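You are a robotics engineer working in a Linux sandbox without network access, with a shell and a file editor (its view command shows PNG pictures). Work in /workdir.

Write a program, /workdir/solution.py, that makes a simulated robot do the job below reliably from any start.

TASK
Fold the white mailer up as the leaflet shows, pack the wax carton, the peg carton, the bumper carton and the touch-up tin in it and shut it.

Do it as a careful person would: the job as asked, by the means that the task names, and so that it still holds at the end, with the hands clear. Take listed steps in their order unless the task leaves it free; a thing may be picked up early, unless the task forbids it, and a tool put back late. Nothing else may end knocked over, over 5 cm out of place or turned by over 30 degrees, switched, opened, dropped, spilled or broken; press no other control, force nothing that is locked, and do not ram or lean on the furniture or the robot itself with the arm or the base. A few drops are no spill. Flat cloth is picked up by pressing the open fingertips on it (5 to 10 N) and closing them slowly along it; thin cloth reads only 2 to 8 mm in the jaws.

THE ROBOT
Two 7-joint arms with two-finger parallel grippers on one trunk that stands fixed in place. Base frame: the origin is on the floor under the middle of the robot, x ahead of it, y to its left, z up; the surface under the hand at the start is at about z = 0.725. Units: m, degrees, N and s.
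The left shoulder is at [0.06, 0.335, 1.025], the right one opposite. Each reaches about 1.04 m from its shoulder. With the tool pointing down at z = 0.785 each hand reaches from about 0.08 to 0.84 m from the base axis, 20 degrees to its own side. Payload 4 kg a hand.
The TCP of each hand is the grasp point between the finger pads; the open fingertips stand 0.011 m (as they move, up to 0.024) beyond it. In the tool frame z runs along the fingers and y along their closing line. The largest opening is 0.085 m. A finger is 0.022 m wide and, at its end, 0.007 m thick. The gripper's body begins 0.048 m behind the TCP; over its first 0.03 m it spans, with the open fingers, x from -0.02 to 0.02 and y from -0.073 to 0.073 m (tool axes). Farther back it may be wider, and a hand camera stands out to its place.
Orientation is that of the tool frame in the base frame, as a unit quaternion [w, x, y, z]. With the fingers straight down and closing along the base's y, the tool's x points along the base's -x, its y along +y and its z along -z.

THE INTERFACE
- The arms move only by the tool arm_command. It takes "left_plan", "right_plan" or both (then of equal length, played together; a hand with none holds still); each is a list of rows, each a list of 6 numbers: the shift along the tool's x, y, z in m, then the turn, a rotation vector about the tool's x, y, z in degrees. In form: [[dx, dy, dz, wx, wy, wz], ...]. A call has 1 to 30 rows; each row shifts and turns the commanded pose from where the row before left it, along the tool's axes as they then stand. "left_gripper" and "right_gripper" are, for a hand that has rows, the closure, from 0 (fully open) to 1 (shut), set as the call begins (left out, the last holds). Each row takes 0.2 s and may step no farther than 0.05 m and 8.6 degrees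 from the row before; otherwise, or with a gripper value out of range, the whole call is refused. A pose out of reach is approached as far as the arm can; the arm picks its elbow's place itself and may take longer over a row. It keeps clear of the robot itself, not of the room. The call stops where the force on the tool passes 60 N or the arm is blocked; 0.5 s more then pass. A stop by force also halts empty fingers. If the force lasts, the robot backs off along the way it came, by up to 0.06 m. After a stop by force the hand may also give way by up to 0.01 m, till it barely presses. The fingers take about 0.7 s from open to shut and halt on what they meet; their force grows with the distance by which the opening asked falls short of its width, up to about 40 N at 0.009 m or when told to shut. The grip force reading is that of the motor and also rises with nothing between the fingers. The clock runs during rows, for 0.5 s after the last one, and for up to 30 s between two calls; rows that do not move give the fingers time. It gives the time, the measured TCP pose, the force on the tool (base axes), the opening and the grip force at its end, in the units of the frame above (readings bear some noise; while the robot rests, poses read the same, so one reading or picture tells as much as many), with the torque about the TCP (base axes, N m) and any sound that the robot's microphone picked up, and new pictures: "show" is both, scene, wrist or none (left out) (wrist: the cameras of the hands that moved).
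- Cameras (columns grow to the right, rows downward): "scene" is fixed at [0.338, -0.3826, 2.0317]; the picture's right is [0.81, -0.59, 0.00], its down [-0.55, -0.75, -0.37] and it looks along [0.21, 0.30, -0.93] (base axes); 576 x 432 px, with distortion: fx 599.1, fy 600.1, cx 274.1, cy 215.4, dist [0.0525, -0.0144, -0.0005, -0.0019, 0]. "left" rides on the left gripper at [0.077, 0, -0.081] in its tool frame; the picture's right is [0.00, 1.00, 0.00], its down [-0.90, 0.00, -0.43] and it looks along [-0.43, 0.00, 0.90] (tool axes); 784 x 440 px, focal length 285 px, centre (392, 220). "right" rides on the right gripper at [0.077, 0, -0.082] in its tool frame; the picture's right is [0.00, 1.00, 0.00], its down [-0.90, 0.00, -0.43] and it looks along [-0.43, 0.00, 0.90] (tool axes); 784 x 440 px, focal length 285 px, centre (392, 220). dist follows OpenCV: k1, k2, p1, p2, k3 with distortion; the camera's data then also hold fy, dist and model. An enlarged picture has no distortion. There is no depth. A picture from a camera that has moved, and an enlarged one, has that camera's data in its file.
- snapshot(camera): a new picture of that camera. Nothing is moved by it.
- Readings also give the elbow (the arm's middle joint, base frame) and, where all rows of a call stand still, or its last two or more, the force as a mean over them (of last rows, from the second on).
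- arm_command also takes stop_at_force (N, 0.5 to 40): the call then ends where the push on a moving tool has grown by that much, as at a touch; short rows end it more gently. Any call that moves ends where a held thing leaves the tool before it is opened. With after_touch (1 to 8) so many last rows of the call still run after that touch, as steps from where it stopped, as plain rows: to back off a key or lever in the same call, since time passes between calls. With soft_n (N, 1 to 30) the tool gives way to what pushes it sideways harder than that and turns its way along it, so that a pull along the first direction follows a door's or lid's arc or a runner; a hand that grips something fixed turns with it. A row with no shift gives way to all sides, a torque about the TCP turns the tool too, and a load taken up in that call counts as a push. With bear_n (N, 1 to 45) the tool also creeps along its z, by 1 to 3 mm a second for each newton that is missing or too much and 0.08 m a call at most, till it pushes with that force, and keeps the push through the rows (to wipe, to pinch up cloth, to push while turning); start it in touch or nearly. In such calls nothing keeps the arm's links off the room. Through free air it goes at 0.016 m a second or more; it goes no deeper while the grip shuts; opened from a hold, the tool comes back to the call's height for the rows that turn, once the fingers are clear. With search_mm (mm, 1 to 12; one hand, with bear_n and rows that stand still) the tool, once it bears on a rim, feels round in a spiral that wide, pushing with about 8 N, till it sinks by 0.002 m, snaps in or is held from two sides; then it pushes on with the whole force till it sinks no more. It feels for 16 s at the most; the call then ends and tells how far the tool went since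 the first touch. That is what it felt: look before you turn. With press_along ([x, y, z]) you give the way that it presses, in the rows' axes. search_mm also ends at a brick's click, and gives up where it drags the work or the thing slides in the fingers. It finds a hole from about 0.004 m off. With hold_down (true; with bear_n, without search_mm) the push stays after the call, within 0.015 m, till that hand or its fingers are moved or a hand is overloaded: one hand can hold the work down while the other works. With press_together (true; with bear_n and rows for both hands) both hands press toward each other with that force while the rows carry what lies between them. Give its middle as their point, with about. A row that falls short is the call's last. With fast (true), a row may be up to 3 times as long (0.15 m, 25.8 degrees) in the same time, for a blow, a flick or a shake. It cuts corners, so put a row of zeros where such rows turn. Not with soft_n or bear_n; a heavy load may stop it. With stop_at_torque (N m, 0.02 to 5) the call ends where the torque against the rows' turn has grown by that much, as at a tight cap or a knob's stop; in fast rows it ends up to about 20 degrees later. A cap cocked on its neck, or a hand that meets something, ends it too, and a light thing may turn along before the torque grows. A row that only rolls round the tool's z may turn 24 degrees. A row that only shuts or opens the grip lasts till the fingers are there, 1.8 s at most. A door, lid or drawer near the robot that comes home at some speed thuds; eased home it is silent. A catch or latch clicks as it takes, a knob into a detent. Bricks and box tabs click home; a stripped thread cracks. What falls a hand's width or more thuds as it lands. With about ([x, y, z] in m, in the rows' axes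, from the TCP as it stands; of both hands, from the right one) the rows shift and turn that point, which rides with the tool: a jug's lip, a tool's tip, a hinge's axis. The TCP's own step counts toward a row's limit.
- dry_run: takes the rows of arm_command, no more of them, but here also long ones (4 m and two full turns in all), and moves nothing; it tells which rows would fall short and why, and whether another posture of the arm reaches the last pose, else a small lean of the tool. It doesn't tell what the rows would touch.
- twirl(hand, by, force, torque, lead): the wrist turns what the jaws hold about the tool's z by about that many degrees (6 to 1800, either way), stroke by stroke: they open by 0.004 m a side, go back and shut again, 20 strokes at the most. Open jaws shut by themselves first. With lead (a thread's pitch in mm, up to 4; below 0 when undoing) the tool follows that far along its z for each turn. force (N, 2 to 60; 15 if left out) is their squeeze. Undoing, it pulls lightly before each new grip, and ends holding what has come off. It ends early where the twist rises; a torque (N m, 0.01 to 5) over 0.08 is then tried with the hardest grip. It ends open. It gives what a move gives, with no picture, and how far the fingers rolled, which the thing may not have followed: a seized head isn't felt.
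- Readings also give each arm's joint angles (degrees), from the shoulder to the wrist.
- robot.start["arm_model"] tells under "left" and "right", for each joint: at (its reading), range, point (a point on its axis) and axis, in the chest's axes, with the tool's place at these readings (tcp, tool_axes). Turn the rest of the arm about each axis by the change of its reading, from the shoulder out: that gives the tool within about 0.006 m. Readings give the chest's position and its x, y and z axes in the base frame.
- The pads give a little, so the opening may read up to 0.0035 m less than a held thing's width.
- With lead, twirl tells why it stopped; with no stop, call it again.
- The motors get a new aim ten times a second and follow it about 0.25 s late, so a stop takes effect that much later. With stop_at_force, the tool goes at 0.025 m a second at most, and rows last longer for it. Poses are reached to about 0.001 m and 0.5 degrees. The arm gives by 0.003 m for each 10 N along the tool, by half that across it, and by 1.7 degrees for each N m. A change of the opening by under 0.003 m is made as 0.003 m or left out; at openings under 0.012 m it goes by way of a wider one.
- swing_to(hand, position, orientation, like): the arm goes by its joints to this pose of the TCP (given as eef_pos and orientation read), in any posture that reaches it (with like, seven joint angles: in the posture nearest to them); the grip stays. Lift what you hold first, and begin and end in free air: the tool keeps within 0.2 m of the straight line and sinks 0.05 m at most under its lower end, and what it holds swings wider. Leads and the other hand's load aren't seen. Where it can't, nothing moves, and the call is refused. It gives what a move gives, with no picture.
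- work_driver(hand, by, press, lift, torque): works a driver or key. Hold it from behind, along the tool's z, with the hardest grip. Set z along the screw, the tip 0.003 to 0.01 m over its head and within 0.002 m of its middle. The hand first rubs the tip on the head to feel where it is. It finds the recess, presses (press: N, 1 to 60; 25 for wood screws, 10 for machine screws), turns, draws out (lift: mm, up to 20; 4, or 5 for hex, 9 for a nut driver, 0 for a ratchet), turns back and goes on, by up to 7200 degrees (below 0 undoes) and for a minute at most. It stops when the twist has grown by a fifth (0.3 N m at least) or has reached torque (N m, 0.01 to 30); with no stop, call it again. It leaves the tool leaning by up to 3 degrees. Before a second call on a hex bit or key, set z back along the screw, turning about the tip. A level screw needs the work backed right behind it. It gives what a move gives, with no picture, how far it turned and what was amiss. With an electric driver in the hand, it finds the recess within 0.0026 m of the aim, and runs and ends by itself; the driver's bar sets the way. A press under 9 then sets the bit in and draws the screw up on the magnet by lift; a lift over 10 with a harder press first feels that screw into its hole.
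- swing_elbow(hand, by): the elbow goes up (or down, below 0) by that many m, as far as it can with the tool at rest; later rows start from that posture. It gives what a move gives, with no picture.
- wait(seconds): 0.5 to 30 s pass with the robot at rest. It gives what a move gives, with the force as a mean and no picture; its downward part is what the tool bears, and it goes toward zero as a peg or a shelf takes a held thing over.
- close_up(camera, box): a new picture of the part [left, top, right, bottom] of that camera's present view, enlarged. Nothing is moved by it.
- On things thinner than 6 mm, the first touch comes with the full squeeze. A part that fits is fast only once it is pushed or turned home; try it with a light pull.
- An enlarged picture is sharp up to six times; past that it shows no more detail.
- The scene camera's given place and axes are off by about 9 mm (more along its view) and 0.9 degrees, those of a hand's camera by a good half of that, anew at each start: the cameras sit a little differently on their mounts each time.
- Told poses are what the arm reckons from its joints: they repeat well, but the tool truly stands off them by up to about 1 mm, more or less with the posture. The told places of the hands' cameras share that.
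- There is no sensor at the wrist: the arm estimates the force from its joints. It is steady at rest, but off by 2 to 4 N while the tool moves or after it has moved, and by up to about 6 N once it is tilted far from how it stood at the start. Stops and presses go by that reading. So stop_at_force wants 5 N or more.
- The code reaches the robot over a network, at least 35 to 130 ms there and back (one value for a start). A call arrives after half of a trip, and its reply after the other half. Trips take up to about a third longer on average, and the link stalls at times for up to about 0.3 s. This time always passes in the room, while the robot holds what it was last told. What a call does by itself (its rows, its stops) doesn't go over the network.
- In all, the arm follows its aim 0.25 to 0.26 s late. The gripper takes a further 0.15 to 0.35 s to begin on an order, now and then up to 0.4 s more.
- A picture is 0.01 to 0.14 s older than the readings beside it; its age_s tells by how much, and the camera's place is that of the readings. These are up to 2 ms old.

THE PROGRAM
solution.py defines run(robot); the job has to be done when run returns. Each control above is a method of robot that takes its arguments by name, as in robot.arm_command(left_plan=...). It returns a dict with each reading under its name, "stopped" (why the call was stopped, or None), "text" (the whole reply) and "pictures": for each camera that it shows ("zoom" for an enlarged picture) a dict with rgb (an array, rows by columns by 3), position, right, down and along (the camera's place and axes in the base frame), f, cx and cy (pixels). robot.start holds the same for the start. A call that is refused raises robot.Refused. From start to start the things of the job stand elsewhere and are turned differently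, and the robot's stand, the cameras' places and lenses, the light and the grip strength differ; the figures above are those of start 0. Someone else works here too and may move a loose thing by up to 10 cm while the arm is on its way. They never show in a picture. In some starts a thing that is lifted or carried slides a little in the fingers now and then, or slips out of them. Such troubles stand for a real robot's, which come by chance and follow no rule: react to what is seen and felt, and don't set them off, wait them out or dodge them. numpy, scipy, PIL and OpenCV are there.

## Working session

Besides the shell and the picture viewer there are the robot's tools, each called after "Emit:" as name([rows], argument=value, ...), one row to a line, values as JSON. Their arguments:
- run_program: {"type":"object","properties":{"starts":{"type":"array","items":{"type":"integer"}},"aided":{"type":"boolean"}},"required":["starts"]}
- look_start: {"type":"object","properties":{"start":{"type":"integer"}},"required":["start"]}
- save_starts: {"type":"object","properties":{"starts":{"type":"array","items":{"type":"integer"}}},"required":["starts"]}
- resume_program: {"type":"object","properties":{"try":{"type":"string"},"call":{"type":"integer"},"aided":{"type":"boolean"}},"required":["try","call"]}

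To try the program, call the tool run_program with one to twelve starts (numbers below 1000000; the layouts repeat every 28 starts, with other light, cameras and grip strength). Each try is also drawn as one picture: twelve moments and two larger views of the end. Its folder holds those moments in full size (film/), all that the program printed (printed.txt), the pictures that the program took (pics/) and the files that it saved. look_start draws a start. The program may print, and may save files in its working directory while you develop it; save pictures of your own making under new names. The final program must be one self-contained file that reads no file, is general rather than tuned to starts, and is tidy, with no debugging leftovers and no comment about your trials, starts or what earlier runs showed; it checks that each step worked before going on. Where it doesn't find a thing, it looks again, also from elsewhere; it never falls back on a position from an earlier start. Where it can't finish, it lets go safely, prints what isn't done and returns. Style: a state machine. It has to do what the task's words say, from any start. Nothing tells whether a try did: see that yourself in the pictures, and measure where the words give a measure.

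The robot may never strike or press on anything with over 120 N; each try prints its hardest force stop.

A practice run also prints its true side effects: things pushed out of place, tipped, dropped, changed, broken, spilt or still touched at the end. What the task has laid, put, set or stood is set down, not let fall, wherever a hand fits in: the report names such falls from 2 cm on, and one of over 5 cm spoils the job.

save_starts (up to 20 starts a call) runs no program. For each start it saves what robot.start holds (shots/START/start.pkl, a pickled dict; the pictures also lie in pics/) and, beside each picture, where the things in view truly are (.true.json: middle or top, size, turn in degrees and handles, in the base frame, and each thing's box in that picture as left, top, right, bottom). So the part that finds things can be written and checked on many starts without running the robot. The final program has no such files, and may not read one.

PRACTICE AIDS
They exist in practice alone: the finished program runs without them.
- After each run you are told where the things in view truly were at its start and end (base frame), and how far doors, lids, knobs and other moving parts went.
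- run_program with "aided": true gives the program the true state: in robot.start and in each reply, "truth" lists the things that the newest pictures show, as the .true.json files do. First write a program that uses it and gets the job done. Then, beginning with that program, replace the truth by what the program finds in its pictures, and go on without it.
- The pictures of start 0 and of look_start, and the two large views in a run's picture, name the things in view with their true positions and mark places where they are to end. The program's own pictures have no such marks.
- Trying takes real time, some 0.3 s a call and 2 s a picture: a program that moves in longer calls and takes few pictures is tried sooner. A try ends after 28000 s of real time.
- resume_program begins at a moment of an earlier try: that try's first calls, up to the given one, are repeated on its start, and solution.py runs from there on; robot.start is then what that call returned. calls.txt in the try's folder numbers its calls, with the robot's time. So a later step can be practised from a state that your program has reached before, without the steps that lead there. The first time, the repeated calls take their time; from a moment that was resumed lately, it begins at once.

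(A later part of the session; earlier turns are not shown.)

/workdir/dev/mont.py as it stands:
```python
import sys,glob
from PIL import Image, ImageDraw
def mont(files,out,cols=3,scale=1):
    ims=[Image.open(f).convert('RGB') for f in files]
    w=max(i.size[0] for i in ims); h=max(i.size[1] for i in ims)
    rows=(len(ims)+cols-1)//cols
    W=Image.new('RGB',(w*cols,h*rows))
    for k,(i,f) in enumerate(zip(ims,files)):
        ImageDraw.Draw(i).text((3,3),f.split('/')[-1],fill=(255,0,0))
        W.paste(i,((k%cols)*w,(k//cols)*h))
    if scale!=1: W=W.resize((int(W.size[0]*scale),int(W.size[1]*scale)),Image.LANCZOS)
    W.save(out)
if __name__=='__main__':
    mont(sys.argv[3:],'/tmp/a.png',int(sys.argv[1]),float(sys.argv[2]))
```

```bash
cd /workdir/dev; ls -la; cat core.py
```

```text
total 156
drwxr-xr-x 2 agent agent  4096 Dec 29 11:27 .
drwxr-xr-x 8 agent agent  4096 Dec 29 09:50 ..
-rw-r--r-- 1 agent agent 16855 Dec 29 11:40 aims.txt
-rw-r--r-- 1 agent agent  7128 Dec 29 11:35 core.py
-rw-r--r-- 1 agent agent  2482 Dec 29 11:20 dbg.py
-rw-r--r-- 1 agent agent  1496 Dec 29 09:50 e1.py
-rw-r--r-- 1 agent agent  1156 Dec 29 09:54 e2.py
-rw-r--r-- 1 agent agent  1017 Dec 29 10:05 e3.py
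-rw-r--r-- 1 agent agent  1522 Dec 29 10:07 e4.py
-rw-r--r-- 1 agent agent  2633 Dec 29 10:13 e5.py
-rw-r--r-- 1 agent agent 10794 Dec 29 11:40 f1.py
-rw-r--r-- 1 agent agent  7340 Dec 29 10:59 f1_old.py
-rwxr-xr-x 1 agent agent    54 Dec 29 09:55 last.sh
-rw-r--r-- 1 agent agent  8620 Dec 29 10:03 lib0.py
-rw-r--r-- 1 agent agent     0 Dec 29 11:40 log.txt
-rw-r--r-- 1 agent agent  1745 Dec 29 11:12 lrun.py
-rw-r--r-- 1 agent agent 14603 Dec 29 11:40 lsim.py
-rwxr-xr-x 1 agent agent   107 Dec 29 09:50 mk.sh
-rw-r--r-- 1 agent agent   636 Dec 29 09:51 mont.py
-rw-r--r-- 1 agent agent   894 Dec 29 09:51 rect.py
-rw-r--r-- 1 agent agent   394 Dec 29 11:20 res.py
-rw-r--r-- 1 agent agent   686 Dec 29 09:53 t1.py
-rw-r--r-- 1 agent agent  1005 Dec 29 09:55 t2.py
-rw-r--r-- 1 agent agent   633 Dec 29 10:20 t3.py
-rw-r--r-- 1 agent agent   264 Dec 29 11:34 x1.py
-rw-r--r-- 1 agent agent   788 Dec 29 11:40 x2.py
-rw-r--r-- 1 agent agent  1440 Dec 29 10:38 x3.py
"""Fold the white mailer, pack the four things in it and shut it.  Lengths are in mm, angles in degrees."""
import math
import re
import numpy as np
import cv2
from scipy.spatial.transform import Rotation

HANDS = ('left', 'right')
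HAND_OF = {-1: 'left', 1: 'right'}
TABLE = 725.0
OPEN = 85.2


# ---------------------------------------------------------------- poses

def sin(a):
    return math.sin(math.radians(a))


def cos(a):
    return math.cos(math.radians(a))


def unit(v):
    v = np.asarray(v, float)
    return v / np.linalg.norm(v)


def spin(vector):
    """Rotation matrix of a rotation vector."""
    return cv2.Rodrigues(np.radians(np.asarray(vector, float)))[0]


def spin_of(R):
    """Rotation vector of a rotation matrix."""
    return np.degrees(Rotation.from_matrix(R).as_rotvec())


def pose(p=(0, 0, 0), R=np.eye(3)):
    T = np.eye(4)
    T[:3, :3], T[:3, 3] = R, p
    return T


def apply(T, points):
    return np.asarray(points, float) @ T[:3, :3].T + T[:3, 3]


def shifted(T, by):
    return pose(by) @ T


def backed(T, by):
    """The tool pose T drawn back along its fingers."""
    return T @ pose((0, 0, -by))


def axes(z, x):
    """Tool axes with the fingers along z and the camera's side as near to x as can be."""
    z = unit(z)
    x = unit(np.asarray(x, float) - z * (z @ np.asarray(x, float)))
    return np.column_stack([x, np.cross(z, x), z])


def heading(azimuth):
    return np.array([cos(azimuth), sin(azimuth), 0.0])


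def leaning(tilt, toward, camera):
    """Axes of a hand that stands upright with its camera toward one azimuth and then leans toward another."""
    return spin(tilt * heading(toward + 90)) @ axes((0, 0, -1), heading(camera))


def placed(R, point, part):
    """Tool pose with axes R that has `part` (tool frame) at `point`."""
    return pose(np.asarray(point, float) - R @ np.asarray(part, float), R)


def mirrored(T, side):
    """A tool pose made for the mailer's right side (1), for either side."""
    return T if side > 0 else np.diag([-1., 1, 1, 1]) @ T @ np.diag([1., -1, 1, 1])


def row(A, B):
    return np.r_[A[:3, :3].T @ (B[:3, 3] - A[:3, 3]), spin_of(A[:3, :3].T @ B[:3, :3])]


def blend(A, B, share):
    r = row(A, B) * share
    return A @ pose(r[:3], spin(r[3:]))


def tip_reach(width):
    """How far the fingertips stand beyond the TCP at an opening."""
    return math.sqrt(57.5 ** 2 - (width / 2 - 5.6) ** 2) - 33.5


# ---------------------------------------------------------------- the arms

UPRIGHT = axes((0, 0, -1), (-1, 0, 0))


class Trouble(Exception):
    """A step did not go as it should."""


class Arms:
    """Both arms, moved through lists of tool poses in the base frame."""

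    def __init__(self, robot):
        self.robot = robot
        self.reading = robot.start
        self.aim = {hand: self.pose(hand) for hand in HANDS}

    def pose(self, hand):
        w, x, y, z = self.reading[hand + '_orientation']
        return pose(np.array(self.reading[hand + '_eef_pos']) * 1000, Rotation.from_quat([x, y, z, w]).as_matrix())

    def width(self, hand):
        return self.reading[hand + '_grip_width'] * 1000

    def force(self, hand):
        return np.array(self.reading[hand + '_ft_force'])

    def follow(self, paths, step=40, turn=8, widths=None, rest=0, **options):
        """Take each hand of `paths` through its poses; both hands keep in step."""
        ways = {hand: [self.aim[hand]] for hand in paths}
        for i in range(max(map(len, paths.values()))):
            legs = {hand: (ways[hand][-1], path[min(i, len(path) - 1)]) for hand, path in paths.items()}
            sizes = [np.linalg.norm(row(*leg).reshape(2, 3), axis=1) / (step, turn) for leg in legs.values()]
            count = max(1, math.ceil(np.max(sizes) - 1e-6))
            for hand, leg in legs.items():
                ways[hand] += [blend(*leg, (j + 1) / count) for j in range(count)]
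        for way in ways.values():
            way += [way[-1]] * rest
        grips = {hand + '_gripper': float(np.clip(1 - width / OPEN, 0, 1)) for hand, width in (widths or {}).items()}
        done = 0
        while done < len(way) - 1:
            parts = {hand: [self.aim[hand]] + way[done + 1:done + 31] for hand, way in ways.items()}
            plans = {hand + '_plan': [(row(A, B) * [.001, .001, .001, 1, 1, 1]).tolist() for A, B in zip(part, part[1:])]
                     for hand, part in parts.items()}
            self.reading = self.robot.arm_command(**plans, **grips, **options)
            grips, stopped = {}, self.reading['stopped']
            if not stopped:
                self.aim.update({hand: part[-1] for hand, part in parts.items()})
                done += 30
                continue
            idle = {hand: [T] for hand, T in self.aim.items() if hand not in paths}
            self.aim = {hand: self.pose(hand) for hand in HANDS}
            log('STOP', stopped[:80])
            if idle:
                self.follow(idle, step=12)
            if 'left the tool' not in stopped:
                return stopped
            rows = int(re.search(r'row (\d+)', stopped).group(1))
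            rest = {hand: way[min(done + rows, len(way) - 1):] for hand, way in ways.items()}
            return self.follow(rest, min(step + 1, 49), min(turn + .4, 8.55), **options)
        return None

    def move(self, hand, *path, width=None, **options):
        return self.follow({hand: path}, widths=None if width is None else {hand: width}, **options)

    def travel(self, goals, **options):
        """Go through free air, turning each hand the way round that its wrist allows."""
        ends = {hand: (self.tilt_and_yaw(hand, self.aim[hand]), self.tilt_and_yaw(hand, T)) for hand, T in goals.items()}
        count = max(math.ceil(max(np.linalg.norm(goals[hand][:3, 3] - self.aim[hand][:3, 3]) / 45,
                                  (abs(b[3] - a[3]) + np.linalg.norm(b[:3] - a[:3])) / 8.4, 1))
                    for hand, (a, b) in ends.items())
        paths = {hand: [] for hand in goals}
        for hand, (a, b) in ends.items():
            start, goal = self.aim[hand][:3, 3], goals[hand][:3, 3]
            for share in np.arange(1, count + 1) / count:
                turn = a + (b - a) * share
                paths[hand].append(pose(start + (goal - start) * share, spin(turn[:3]) @ spin((0, 0, turn[3])) @ UPRIGHT))
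        self.follow(paths, step=49, turn=8.5, **options)
        for hand in goals:
            miss = np.linalg.norm(row(self.aim[hand], self.pose(hand)).reshape(2, 3), axis=1)
            if miss[0] > 6 or miss[1] > 2.5:
                self.aim[hand] = self.pose(hand)
                raise Trouble(f'the {hand} hand did not reach its place')

    @staticmethod
    def tilt_and_yaw(hand, T):
        z = T[:3, 2]
        across = np.cross((0, 0, -1), z)
        size = np.linalg.norm(across)
        tilt = across / max(size, 1e-9) * math.degrees(math.atan2(size, -z[2]))
        level = spin(-tilt) @ T[:3, :3] @ UPRIGHT.T
        least = -35 if hand == 'left' else -325
        return np.r_[tilt, (math.degrees(math.atan2(level[1, 0], level[0, 0])) - least) % 360 + least]
```

```bash
cd /workdir/dev; cat dbg.py; cat f1.py; cat x1.py; cat x2.py; cat mk.sh res.py last.sh; tail -5 ../runs/025_start15/calls.txt
```

```text
LOG=open('log.txt','w')
np.set_printoptions(precision=1, suppress=True, linewidth=160)
def log(*a): print(*a,file=LOG,flush=True)
def short(n): return ''.join(w[0] for w in n.replace('white mailer ','').split()).upper()
def dproject(pic,P):
    d=np.asarray(P,float)/1000-pic['position']; return np.array([pic['cx']+pic['f']*(d@pic['right'])/(d@pic['along']),pic['cy']+pic['f']*(d@pic['down'])/(d@pic['along'])])
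def thing(r,n): return next((t for t in r.get('truth',[]) if t['name']==n),None)
def true_frame(r):
    m=thing(r,'white mailer'); return pose((m['centre'][0]*1000,m['centre'][1]*1000,TABLE),spin((0,0,m['yaw'])))
SCENE={}; WAS={}
def peek(arms,M,tag='',c=(0,40,40),w=230,cam='scene'):
    if cam=='scene':
        if not SCENE: SCENE.update(arms.robot.snapshot(camera='scene')['pictures']['scene'])
        sc=SCENE; P=apply(M,c); u=dproject(sc,P); k=w/1000*sc['f']/((P/1000-sc['position'])@sc['along'])
        r=arms.robot.close_up(camera='scene',box=[int(v) for v in (max(0,u[0]-k*1.33),max(0,u[1]-k),min(576,u[0]+k*1.33),min(432,u[1]+k))])
    else: r=arms.robot.snapshot(camera=cam)
    m=thing(r,'white mailer'); lag={h[0]:(M[:3,:3].T@(arms.aim[h]-arms.pose(h))[:3,3]).round().astype(int).tolist() for h in HANDS}
    A={short(t['name']):t['now'] for t in r.get('truth',[]) if 'now' in t}
    for t in r.get('truth',[]):
        for key,n,sg in (('back ear','bw',1),('front ear','fw',-1),('lid wing','lid',1)):
            if key in t['name']:
                a=M[:3,:3].T@np.array(t['axis'])*(1 if 'left' in t['name'] else -1); A[n]=math.degrees(math.atan2(sg*a[2],a[1]))
    WAS.update(ch:={k:v for k,v in A.items() if abs(v-WAS.get(k,0))>.9})
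    log(tag,'|',m and '%d %d %d %d %d'%(*(np.array(m['centre'])*1000-[0,0,726]).round(),m['yaw'],m['tilt']),' '.join(f"{k}={v:.0f}" for k,v in ch.items()),
        arms.reading['stopped'] or '','| lag',*[f'{h}{v}' for h,v in lag.items() if 1<max(map(abs,v))<15],*[f'F{h[0]}{(M[:3,:3].T@arms.force(h)).round().astype(int).tolist()}' for h in HANDS if np.linalg.norm(arms.force(h))>6])
    return r
OPT={}
def keep(n): pass
import json
AIMS=open('aims.txt','w'); RESUME={}
_follow,_init=Arms.follow,Arms.__init__
def _f(self,*a,**k):
    r=_follow(self,*a,**k); print(json.dumps([self.reading['t'],{h:T.round(6).tolist() for h,T in self.aim.items()}]),file=AIMS,flush=True); return r
def _i(self,robot):
    _init(self,robot); self.aim.update({h:np.array(T) for h,T in RESUME.items()})
Arms.follow,Arms.__init__=_f,_i


# ---------------------------------------------------------------- fingers on card

UP = np.array([0, 0, 1.])
SHOULDER = {'left': (60, 335), 'right': (60, -335)}


def pressing(R, width, point, normal, finger=0):
    """Pose with axes R whose fingertips (or the one on side `finger` of the tool's y) rest on a face at `point`."""
    n = R.T @ normal
    middle, half = (finger * (width / 2 + 3.4), 3.4) if finger else (0, width / 2 + 6.8)
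    return placed(R, point + normal * (11 * abs(n[0]) + half * abs(n[1])), (0, middle, tip_reach(width)))


def tip_at(R, point, width=0):
    return placed(R, point, (0, 0, tip_reach(width)))


class Edge:
    """A free edge of the flat blank, with poses in its frame: x inward, z up."""

    def __init__(self, M, point, inward, width=32):
        self.frame, self.width = M @ pose((*point, 0), spin((0, 0, inward))), width

    def corners(self, a, b, tilt=0):
        """The leading corners of the two fingertips at (inward, up) a and b."""
        du, dz = b[0] - a[0], b[1] - a[1]
        y = unit((du, -math.sqrt((self.width + 6.8) ** 2 - du ** 2 - dz ** 2), dz))
        z = np.array([sin(tilt), 0, -cos(tilt)])
        z = unit(z - y * (y @ z))
        middle = ((a[0] + b[0]) / 2, 0, (a[1] + b[1]) / 2)
        return self.frame @ placed(np.column_stack([np.cross(y, z), y, z]), middle, (11, 0, tip_reach(self.width)))

    def above(self, height=120):
        return self.corners((-9, height), (-9, height))

    def rocked(self, inward, tilt):
        return self.corners(*[(inward, .5 + 22 * sin(tilt))] * 2, tilt)

    def ramp(self, length, angle, tilt, bite):
        """The sides of the fingers carry the edge of a panel that is raised by `angle`."""
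        reach = length - bite
        tip = (length - reach * cos(angle) - 1.5 * sin(angle) + 8 * sin(tilt),
               2.5 + reach * sin(angle) - 1.5 * cos(angle) - 8 * cos(tilt))
        return self.corners(tip, tip, tilt)

    def face(self, hinge, angle, radius, tilt):
        """The fingertips on the outside of a panel that turns about the hinge (inward, up)."""
        normal = np.array([-sin(angle), 0, -cos(angle)])
        point = (hinge[0], 0, hinge[1]) + radius * np.array([-cos(angle), 0, sin(angle)]) + 1.5 * normal
        return self.frame @ pressing(leaning(tilt, 180, 0), self.width, point, normal)


def take_edge(arms, hand, edge, bite):
    """One fingertip lifts the edge by friction, the other slips under it, and the hand rocks in."""
    at = edge.corners
    arms.move(hand, at((-7, 4), (-11, 5)), rest=1)
    arms.move(hand, at((-7, -1.5), (-11, 1)), rest=1)
    arms.move(hand, at((bite, -1.5), (bite - 4, 1)), step=4, turn=6, rest=1)
    arms.move(hand, at((bite, 5.5), (bite - 4, .5)), at((bite, 5.5), (bite, 0)), at((bite - 3, 5.5), (bite, 0)),
              at((bite - 2, 2.5), (bite, 2.5), 7), edge.rocked(bite + 1, 14), edge.rocked(bite + 3, 22), step=3, turn=4)


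def hold(arms, hand, T, depth=22):
    """Press down on the card at T; the arm's give makes the force."""
    arms.move(hand, shifted(T, (0, 0, 3)), rest=1)
    back = unit(SHOULDER[hand] - T[:2, 3]) * (0 if OPT else .4)
    arms.move(hand, T, shifted(T, np.r_[back, -1] * depth), step=6, rest=1)


def let_go(arms, hand, T, height=150):
    arms.move(hand, T, shifted(T, (0, 0, 10)), shifted(T, (0, 0, height)), step=25)


def holder(M, side, point, tilt):
    """Shut fingers on the card at `point`, leaning toward their own side, the camera looking across."""
    return M @ mirrored(pressing(leaning(tilt, 0, 180), 0, np.array([*point, 3.]), UP), side)


def raise_front(arms, M, rep):
    edge, length = Edge(M, (-45, -135), 90), 68.4
    H = M @ pressing(spin((6, 0, 0)) @ leaning(22, 0, -90), 0, np.array([65, 22, 3.]), UP)
    arms.travel({'right': shifted(H, (0, 0, 110)), 'left': edge.above()}, widths={'left': edge.width, 'right': 0})
    hold(arms, 'right', H); rep('held')
    take_edge(arms, 'left', edge, 8); rep('edge')
    arms.move('left', *[edge.ramp(length, *k) for k in ((20, 28, 6), (25, 32, 6), (30, 35, 5), (40, 35, 5), (55, 35, 4))], step=4, turn=4)
    arc = lambda t: edge.face((length, 1.5), t, 55, np.interp(t, [60, 120], [35, 20]))
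    arms.move('left', *map(arc, range(60, 156, 5)), rest=1); rep('155')
    arms.move('left', *map(arc, range(160, 176, 5)), rest=5); rep('peak')
    arms.move('left', *map(arc, range(160, 69, -10)), edge.face((length, 1.5), 55, 60, 30))
    arms.move('left', shifted(arms.aim['left'], M[:3, :3] @ (0, -30, 120)))
    let_go(arms, 'right', H, 110); rep('rest')


def lid_frame(wall, lid=0):
    """Where the flat lid's points are once the back wall and the lid's own crease are folded."""
    hinge = lambda y, angle: pose((0, y, 1.5), spin((angle, 0, 0))) @ pose((0, -y, -1.5))
    return hinge(66.4, wall) @ hinge(134.3, lid)


def wing_grip(wall, lid, wing, push=0):
    """The right hand's grip on the lid's right wing at these three folds, pushed toward the lid's hinge."""
    return lid_frame(wall, lid) @ pose((97, 216 - push, 1.5), spin((0, -wing, 0))) @ pose((62, 2, 0), axes((-cos(10), -sin(10), 0), (0, 1, 0)))


def raise_back(arms, M, rep):
    edge, length = Edge(M, (156.6, 215), 180, 26), 59.6
    H = holder(M, -1, (55, 190), 30)
    arms.travel({'left': shifted(H, (0, 0, 150)), 'right': edge.above()}, widths={'left': 0, 'right': edge.width})
    hold(arms, 'left', H, 26)
    take_edge(arms, 'right', edge, 5); rep('edge')
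    arms.move('right', *[edge.ramp(length, *k) for k in ((20, 28, 6), (25, 32, 6), (30, 35, 5), (40, 35, 5), (55, 35, 4))], step=4, turn=4)
    arms.move('right', *[edge.face((length, 1.5), t, r, 30) for t, r in ((60, 46), (70, 46), (80, 46), (92, 46), (92, 46), (70, 46), (45, 50), (45, 100))]); rep('wing')
    let_go(arms, 'left', H, 60)
    H = M @ pressing(leaning(25, -100, -90), 0, np.array([-50, -38, 3.]), UP)
    at = lambda *k: M @ wing_grip(*k)
    arms.travel({'left': shifted(H, (0, 0, 60)), 'right': backed(at(0, 0, 52), 60)}, widths={'right': 50})
    hold(arms, 'left', H)
    arms.move('right', at(0, 0, 52), step=15)
    arms.move('right', at(0, 0, 52), width=0, rest=3); rep(f'shut {arms.width("right"):.1f}')
    keys = np.array([(0, 0, 52, 0), (10, 0, 52, 0), (60, -4, 28, 0), (80, -10, 18, 4), (100, -20, 10, 8), (120, -32, 5, 10), (140, -48, 5, 12), (163, -67, 5, 17)])
    crank = lambda t: at(t, *[np.interp(t, keys[:, 0], keys[:, i]) for i in (1, 2, 3)])
    arms.move('right', *map(crank, range(5, 81, 5)), step=20); rep('80')
    for t in (100, 120, 140, 163):
        arms.move('right', *map(crank, (t - 12, t - 8, t - 4, t)), step=20, rest=1); rep(f'{t}')
    arms.move('right', *[at(*k) for k in np.linspace((160, -65, 5, 8), (100, -35, 10, 0), 10)], rest=1); rep('100')
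    arms.move('right', *[at(*k) for k in np.linspace((100, -35, 10, 0), (98, 0, 10, 0), 6)], rest=1); rep('straight')
    arms.move('right', at(92, -10, 15), at(88, -18, 20))
    arms.move('right', at(88, -18, 20), width=60, rest=3)
    arms.move('right', backed(at(88, -18, 20), 70)); rep('rest')
    let_go(arms, 'left', H, 110)


def ear_pose(M, side, end, angle):
    """The shut fingers low on the outside of an ear (end: -1 front, 1 back) that is folded by `angle`."""
    if angle < 0:
        point, normal = np.array([89 + 63 * cos(angle), end * (68.5 - 63 * sin(angle)), 13]), np.array([0., end, 0])
    else:
        normal = np.array([sin(angle), end * cos(angle), 0])
        point = np.array([105 + 47 * cos(angle), end * (67 - 47 * sin(angle)), 13]) + 1.5 * normal
    forward = np.interp(angle, [10, 60], [0, 16]) if end > 0 else 0
    R = spin((forward, 0, 0)) @ leaning(np.interp(angle, [0, 40, 90, 150], [52, 50, 32, 5]), 0, -90)
    return M @ mirrored(pressing(R, 0, point, normal), side)


def fold_ears(arms, M, side, rep):
    hand = HAND_OF[side]
    for end in (1, -1):
        at = lambda angle: ear_pose(M, side, end, angle)
        start = shifted(at(-50), M[:3, :3] @ (0, end * 16, 0))
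        outside = shifted(start, M[:3, :3] @ (side * 70, 0, 30))
        arms.travel({hand: outside}, widths={hand: 0})
        arms.move(hand, start, step=25); rep('start')
        arms.move(hand, *map(at, range(-50, 161, 10)), step=15, rest=1); rep('peak')
        arms.move(hand, *map(at, range(150, 59, -15)), shifted(at(60), M[:3, :3] @ (side * 90, -end * 20, 40))); rep('rest')


ROLL = [(90, 45, 28, 55), (100, 46, 21, 55), (110, 45, 15, 49), (120, 44, 10, 44), (130, 43, 6, 39), (140, 42, 4, 34),
        (150, 40, 2, 28), (160, 39, 1, 22), (170, 38, 0, 16), (180, 36, 0, 9.7)]


def roll_pose(wall, roll, radius, tilt, width):
    """One fingertip on the inner wall, rolled over the outer wall's top; the other outside the outer wall."""
    way = lambda a: np.array([cos(a), 0, sin(a)])
    normal = way(wall + roll - 90)
    point = (108.3, 0, 1.5) + 68 * way(wall) + 6.7 * way(wall + roll / 2) + radius * way(wall + roll) + 1.5 * normal
    R = leaning(tilt, 0, -90)
    return pressing(R, width, point, normal, -1 if R[0, 1] > 0 else 1)


def raise_side(arms, M, side, rep):
    hand, length = HAND_OF[side], 142.3
    edge = Edge(M, (side * 250.6, 0), 90 + 90 * side)
    arms.travel({hand: edge.above()}, widths={hand: edge.width})
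    take_edge(arms, hand, edge, 5); rep('edge')
    arms.move(hand, *[edge.ramp(length, *k) for k in ((10, 20, 6), (14, 28, 5), (20, 35, 5), (30, 40, 5), (40, 45, 5), (50, 50, 6))], step=8, turn=5)
    arms.move(hand, *[edge.face((length, 1.5), t, r, 50) for t, r in ((60, 112), (70, 118), (80, 122), (90, 124))], step=12, rest=1); rep('90')
    top = lambda t: edge.face((length + 1, 69.5), t, 56, np.interp(t, [90, 200], [50, 25]))
    arms.move(hand, *map(top, range(100, 151, 10)), step=12, rest=1); rep('150')
    arms.move(hand, *map(top, range(160, 201, 10)), step=12, rest=1); rep('200')
    arms.move(hand, *map(top, range(180, 119, -20)), edge.face((length, 1.5), 70, 120, 45), edge.face((length, 1.5), 45, 150, 40)); rep('rest')


def roll_side(arms, M, side, rep):
    hand = HAND_OF[side]
    at = lambda *k: M @ mirrored(roll_pose(*k), side)
    arms.travel({hand: shifted(at(45, 55, 45, 28, 55), M[:3, :3] @ (side * 35, 0, 10))}, widths={hand: 55})
    arms.move(hand, *[at(w, r, 45, 28, 55) for w, r in ((50, 58), (65, 62), (80, 66), (90, 72))], step=10, rest=1); rep('72')
    arms.move(hand, at(90, *ROLL[0]), at(90, *ROLL[1]), step=6, turn=5, rest=1); rep('100')
    for k in ROLL[2:]:
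        arms.move(hand, at(90, *k), width=k[3], rest=1)
        if k[0] in (130, 150, 170, 180): rep(f'{k[0]} w{arms.width(hand):.1f}')
    arms.move(hand, arms.aim[hand], width=0, rest=3); rep(f'shut w{arms.width(hand):.1f} ' + str(arms.reading.get('sound', '')))
    arms.move(hand, arms.aim[hand], width=30, rest=3); rep('open')
    arms.move(hand, shifted(arms.aim[hand], (0, 0, 100))); rep('out')
def run(robot):
    arms = Arms(robot); M = true_frame(robot.snapshot(camera='scene'))
    rep = lambda t: peek(arms, M, t, c=(20, 30, 60), w=170)
    raise_back(arms, M, rep); keep('back')
    M = true_frame(rep('M'))
    raise_front(arms, M, rep); keep('front')
def run(robot):
    if OPT: SIM.put(FW=90, BW=88, L=-17, RLW=23, LFE=-41, RFE=-41, LBE=-41, RBE=-41)
    arms = Arms(robot); M = true_frame(robot.snapshot(camera='scene'))
    for side in (1, -1):
        rep = lambda t: peek(arms, M, t, c=(side * 110, 10, 50), w=130)
        hand = HAND_OF[-side]; H = holder(M, -side, (215, 0), 25)
        arms.travel({hand: shifted(H, (0, 0, 110))}, widths={hand: 0}); hold(arms, hand, H, 16)
        fold_ears(arms, M, side, rep)
        let_go(arms, hand, H, 110)
    M = true_frame(rep('M')); keep('ears')
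    side = -1
    hand = HAND_OF[-side]; H = holder(M, -side, (60, -5), 20)
    arms.travel({hand: shifted(H, (0, 0, 110))}); hold(arms, hand, H)
    raise_side(arms, M, side, rep)
    roll_side(arms, M, side, rep)
    let_go(arms, hand, H)
#!/bin/bash
cd /workdir/dev; cat "$@" > ../solution.py; python3 -m py_compile ../solution.py && echo built
"""res.py RUN CALL -> r.py with the aims at that call"""
import sys,json,glob
d=glob.glob(f'/workdir/runs/{int(sys.argv[1]):03d}_*')[0]; n=int(sys.argv[2])
t=[float(l.split()[1]) for l in open(d+'/calls.txt') if l.split()[0]==str(n)][0]
A=[json.loads(l) for l in open(d+'/aims.txt')]; a=[x for x in A if x[0]<=t+.06][-1]
open('/workdir/dev/r.py','w').write(f'RESUME={a[1]}\n'); print(d,t,a[0])
#!/bin/bash
ls -d /workdir/runs/* | sort -V | tail -1
62 96.3 s arm_command
63 99.5 s arm_command
64 100.8 s arm_command
65 103.4 s arm_command
66 103.5 s close_up
```

Emit:
resume_program(try="025_start15", call=65, aided=true)

```text
start 15: the program ran to its end; ended at 232 s after 81 calls; force stops 0; side effects: none; picture: runs/026_start15/film.png
truly, at the start (base frame, m): white mailer middle [0.515, -0.077, 0.726], turned -93.0 degrees; wax carton middle [0.817, 0.167, 0.733], turned 60.0 degrees; white mailer inside top [0.519, -0.077, 0.728], turned -93.0 degrees; peg carton middle [0.668, 0.251, 0.735], turned 107.0 degrees; bumper carton middle [0.687, -0.329, 0.734], turned 91.0 degrees; touch-up tin middle [0.636, -0.461, 0.737], turned 106.0 degrees; white mailer right inner wall middle [0.502, -0.293, 0.726], turned to 0.0 degrees (shut 90.0, open 0.0); white mailer right wall top middle [0.505, -0.256, 0.726], turned to 0.0 degrees (shut 90.0, open 0.0); white mailer right outer wall middle [0.507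, -0.219, 0.726], turned to 0.0 degrees (shut 90.0, open 0.0); white mailer right back ear middle [0.606, -0.217, 0.726], turned to 0.0 degrees (shut 90.0, open 0.0); white mailer right front ear middle [0.408, -0.205, 0.726], turned to 0.0 degrees (shut 90.0, open 0.0); white mailer right lid wing middle [0.708, -0.211, 0.726], turned to 0.0 degrees (shut 90.0, open 0.0); white mailer left front ear middle [0.424, 0.064, 0.726], turned to -0.0 degrees (shut 90.0, open 0.0); white mailer left outer wall middle [0.524, 0.066, 0.726], turned to 0.0 degrees (shut 90.0, open 0.0); white mailer left wall top middle [0.526, 0.103, 0.726], turned to 0.0 degrees (shut 90.0, open 0.0); white mailer left inner wall middle [0.528, 0.14, 0.726], turned to 0.0 degrees (shut 90.0, open 0.0)
truly, at the end (base frame, m): white mailer middle [0.515, -0.076, 0.726], turned -94.0 degrees; wax carton middle [0.817, 0.167, 0.733], turned 60.0 degrees; white mailer inside top [0.519, -0.077, 0.728], turned -94.0 degrees; peg carton middle [0.668, 0.251, 0.735], turned 107.0 degrees; bumper carton middle [0.687, -0.329, 0.734], turned 91.0 degrees; touch-up tin middle [0.636, -0.461, 0.737], turned 106.0 degrees; white mailer left inner wall middle [0.524, 0.05, 0.805], turned to 68.0 degrees (shut 90.0, open 0.0); white mailer left wall top middle [0.526, 0.076, 0.782], turned to 26.1 degrees (shut 90.0, open 0.0); white mailer left lid wing middle [0.635, 0.038, 0.85], turned to 0.1 degrees (shut 90.0, open 0.0); white mailer left back ear middle [0.565, 0.031, 0.764], turned to 79.5 degrees (shut 90.0, open 0.0); white mailer left front ear middle [0.482, 0.035, 0.762], turned to 82.5 degrees (shut 90.0, open 0.0); white mailer right lid wing middle [0.611, -0.205, 0.854], turned to 19.2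 degrees (shut 90.0, open 0.0); white mailer left outer wall middle [0.524, 0.054, 0.753], turned to 49.7 degrees (shut 90.0, open 0.0); white mailer lid middle [0.626, -0.084, 0.849], turned to -22.5 degrees (shut 90.0, open 0.0); white mailer right front ear middle [0.466, -0.182, 0.762], turned to 82.2 degrees (shut 90.0, open 0.0); white mailer right back ear middle [0.549, -0.189, 0.764], turned to 80.4 degrees (shut 90.0, open 0.0)
truly, parts that move: white mailer right inner wall turns from 90 (shut) to 0 (open) degrees: 0 at the start, 0 to 0.3 on the way, 0.2 at the end; white mailer right wall top turns from 90 (shut) to 0 (open) degrees: 0 at the start, -0.1 to 0.1 on the way, 0.1 at the end; white mailer right outer wall turns from 90 (shut) to 0 (open) degrees: 0 at the start, -0.4 to 0.6 on the way, 0 at the end; white mailer right back ear turns from 90 (shut) to 0 (open) degrees: 0 at the start, -78.8 to 156.2 on the way, 80.4 at the end; white mailer right front ear turns from 90 (shut) to 0 (open) degrees: 0 at the start, -78.9 to 158.6 on the way, 82.2 at the end; white mailer right lid wing turns from 90 (shut) to 0 (open) degrees: 0 at the start, 0 to 56 on the way, 19.2 at the end; white mailer left front ear turns from 90 (shut) to 0 (open) degrees: -0 at the start, -78.8 to 160 on the way, 82.5 at the end; white mailer left outer wall turns from 90 (shut) to 0 (open) degrees: 0 at the start, -2.1 to 91.6 on the way, 49.7 at the end
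```

```bash
cd /workdir/dev; d=$(./last.sh); echo $d; cat $d/log.txt; ls $d/pics | tail -40 | tr '\n' ' '
```

```text
/workdir/runs/026_start15
start | 516 -76 3 -94 0 LIW=1 RBE=-40 LOW=-2 RLW=19 LFE=-41 LBE=-41 bw=79 lid=56 fw=91  | lag Fl[2, 0, 26]
peak | 516 -76 1 -94 0 RBE=156 BW=81 LOW=-1 FW=91 RFE=-41 bw=81  | lag Fl[2, 0, 26]
rest | 516 -76 1 -94 0 RBE=80  | lag Fl[2, 0, 26]
start | 516 -76 1 -94 0   | lag Fl[2, 0, 26]
peak | 516 -76 1 -94 0 RFE=158 FW=85 fw=85  | lag Fl[2, 0, 26]
rest | 516 -76 1 -94 0 RFE=82 fw=83  | lag Fl[2, 1, 26]
start | 516 -76 1 -94 0 lid=58  | lag l[2, 1, -1] Fr[1, 3, 36]
peak | 516 -76 1 -94 0 LBE=153 BW=76 LOW=-0 FW=83 bw=76  | lag Fr[1, 3, 36]
rest | 516 -76 1 -94 0 LBE=79  | lag l[1, 2, -2] Fr[2, 3, 36]
start | 516 -76 1 -94 0   | lag Fr[1, 3, 35]
peak | 516 -76 1 -94 0 LFE=160 FW=86 fw=85  | lag Fr[1, 3, 36]
rest | 516 -76 1 -94 0 LFE=82 fw=84  | lag l[2, 2, -1] Fr[1, 3, 36]
M | 516 -76 0 -94 0 lid=53  | lag
edge | 515 -76 0 -94 0 LWT=2 FW=84 LOW=4  | lag l[4, 1, -1] Fl[-6, 2, 2] Fr[2, 3, 42]
90 | 515 -76 0 -94 0 LIW=6 LWT=7 LOW=84 LBE=88  | lag Fr[1, 3, 41]
150 | 515 -76 0 -94 0 LIW=14 LWT=44 LOW=91 LBE=97 LFE=100  | lag Fr[1, 3, 41]
200 | 515 -76 0 -94 0 LIW=77 LWT=37 LFE=103 LBE=96  | lag l[1, 0, -3] Fr[1, 3, 41]
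rest | 515 -76 0 -94 0 LIW=37 LWT=26 LOW=49  | lag Fr[1, 3, 41]
72 | 515 -76 0 -94 0 LIW=46 LWT=32 LOW=85 LFE=89 LBE=88  | lag Fr[2, 3, 41]
100 | 515 -76 0 -94 0 LWT=42 LIW=59 LOW=88 LBE=90  | lag Fr[2, 3, 41]
130 w35.9 | 515 -76 0 -94 0 LWT=28 LIW=101 LOW=89  | lag l[3, 1, -5] Fl[-5, -3, 9] Fr[1, 4, 41]
150 w35.2 | 515 -76 0 -94 0 LWT=27 LIW=109 BW=77 bw=77  | lag l[-3, 1, -6] Fl[3, 2, 10] Fr[1, 3, 41]
170 w30.0 | 515 -76 0 -94 0 LWT=30 LIW=112 BW=78 bw=78  | lag l[-6, 1, -10] Fl[6, 2, 17] Fr[1, 4, 41]
180 w26.3 | 515 -76 0 -94 0 LWT=33 LIW=114  | lag l[-8, 1, -10] Fl[9, 1, 15] Fr[1, 4, 41]
shut w21.8  | 515 -76 0 -94 0 LWT=39 LIW=116 BW=80 bw=80  | lag l[-6, 1, -10] Fl[5, 0, 15] Fr[1, 3, 41]
open | 515 -76 0 -94 0 LWT=41 LIW=106  | lag l[-5, 1, -10] Fr[1, 3, 41]
out | 515 -76 0 -94 0 LIW=68 LWT=26 LFE=82 lid=58  | lag Fr[1, 3, 41]
115_zoom.json 115_zoom.png 118_zoom.json 118_zoom.png 121_zoom.json 121_zoom.png 124_zoom.json 124_zoom.png 126_zoom.json 126_zoom.png 128_zoom.json 128_zoom.png 139_zoom.json 139_zoom.png 142_zoom.json 142_zoom.png 144_zoom.json 144_zoom.png 147_zoom.json 147_zoom.png 149_zoom.json 149_zoom.png 153_zoom.json 153_zoom.png 155_zoom.json 155_zoom.png 159_zoom.json 159_zoom.png 162_zoom.json 162_zoom.png 166_zoom.json 166_zoom.png 168_zoom.json 168_zoom.png 170_zoom.json 170_zoom.png 172_zoom.json 172_zoom.png 174_zoom.json 174_zoom.png 
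```

```bash
cd /workdir/dev; d=$(./last.sh); python3 mont.py 4 0.5 $(ls $d/pics/*_zoom.png | tail -12)
```

```text
(no output)
```

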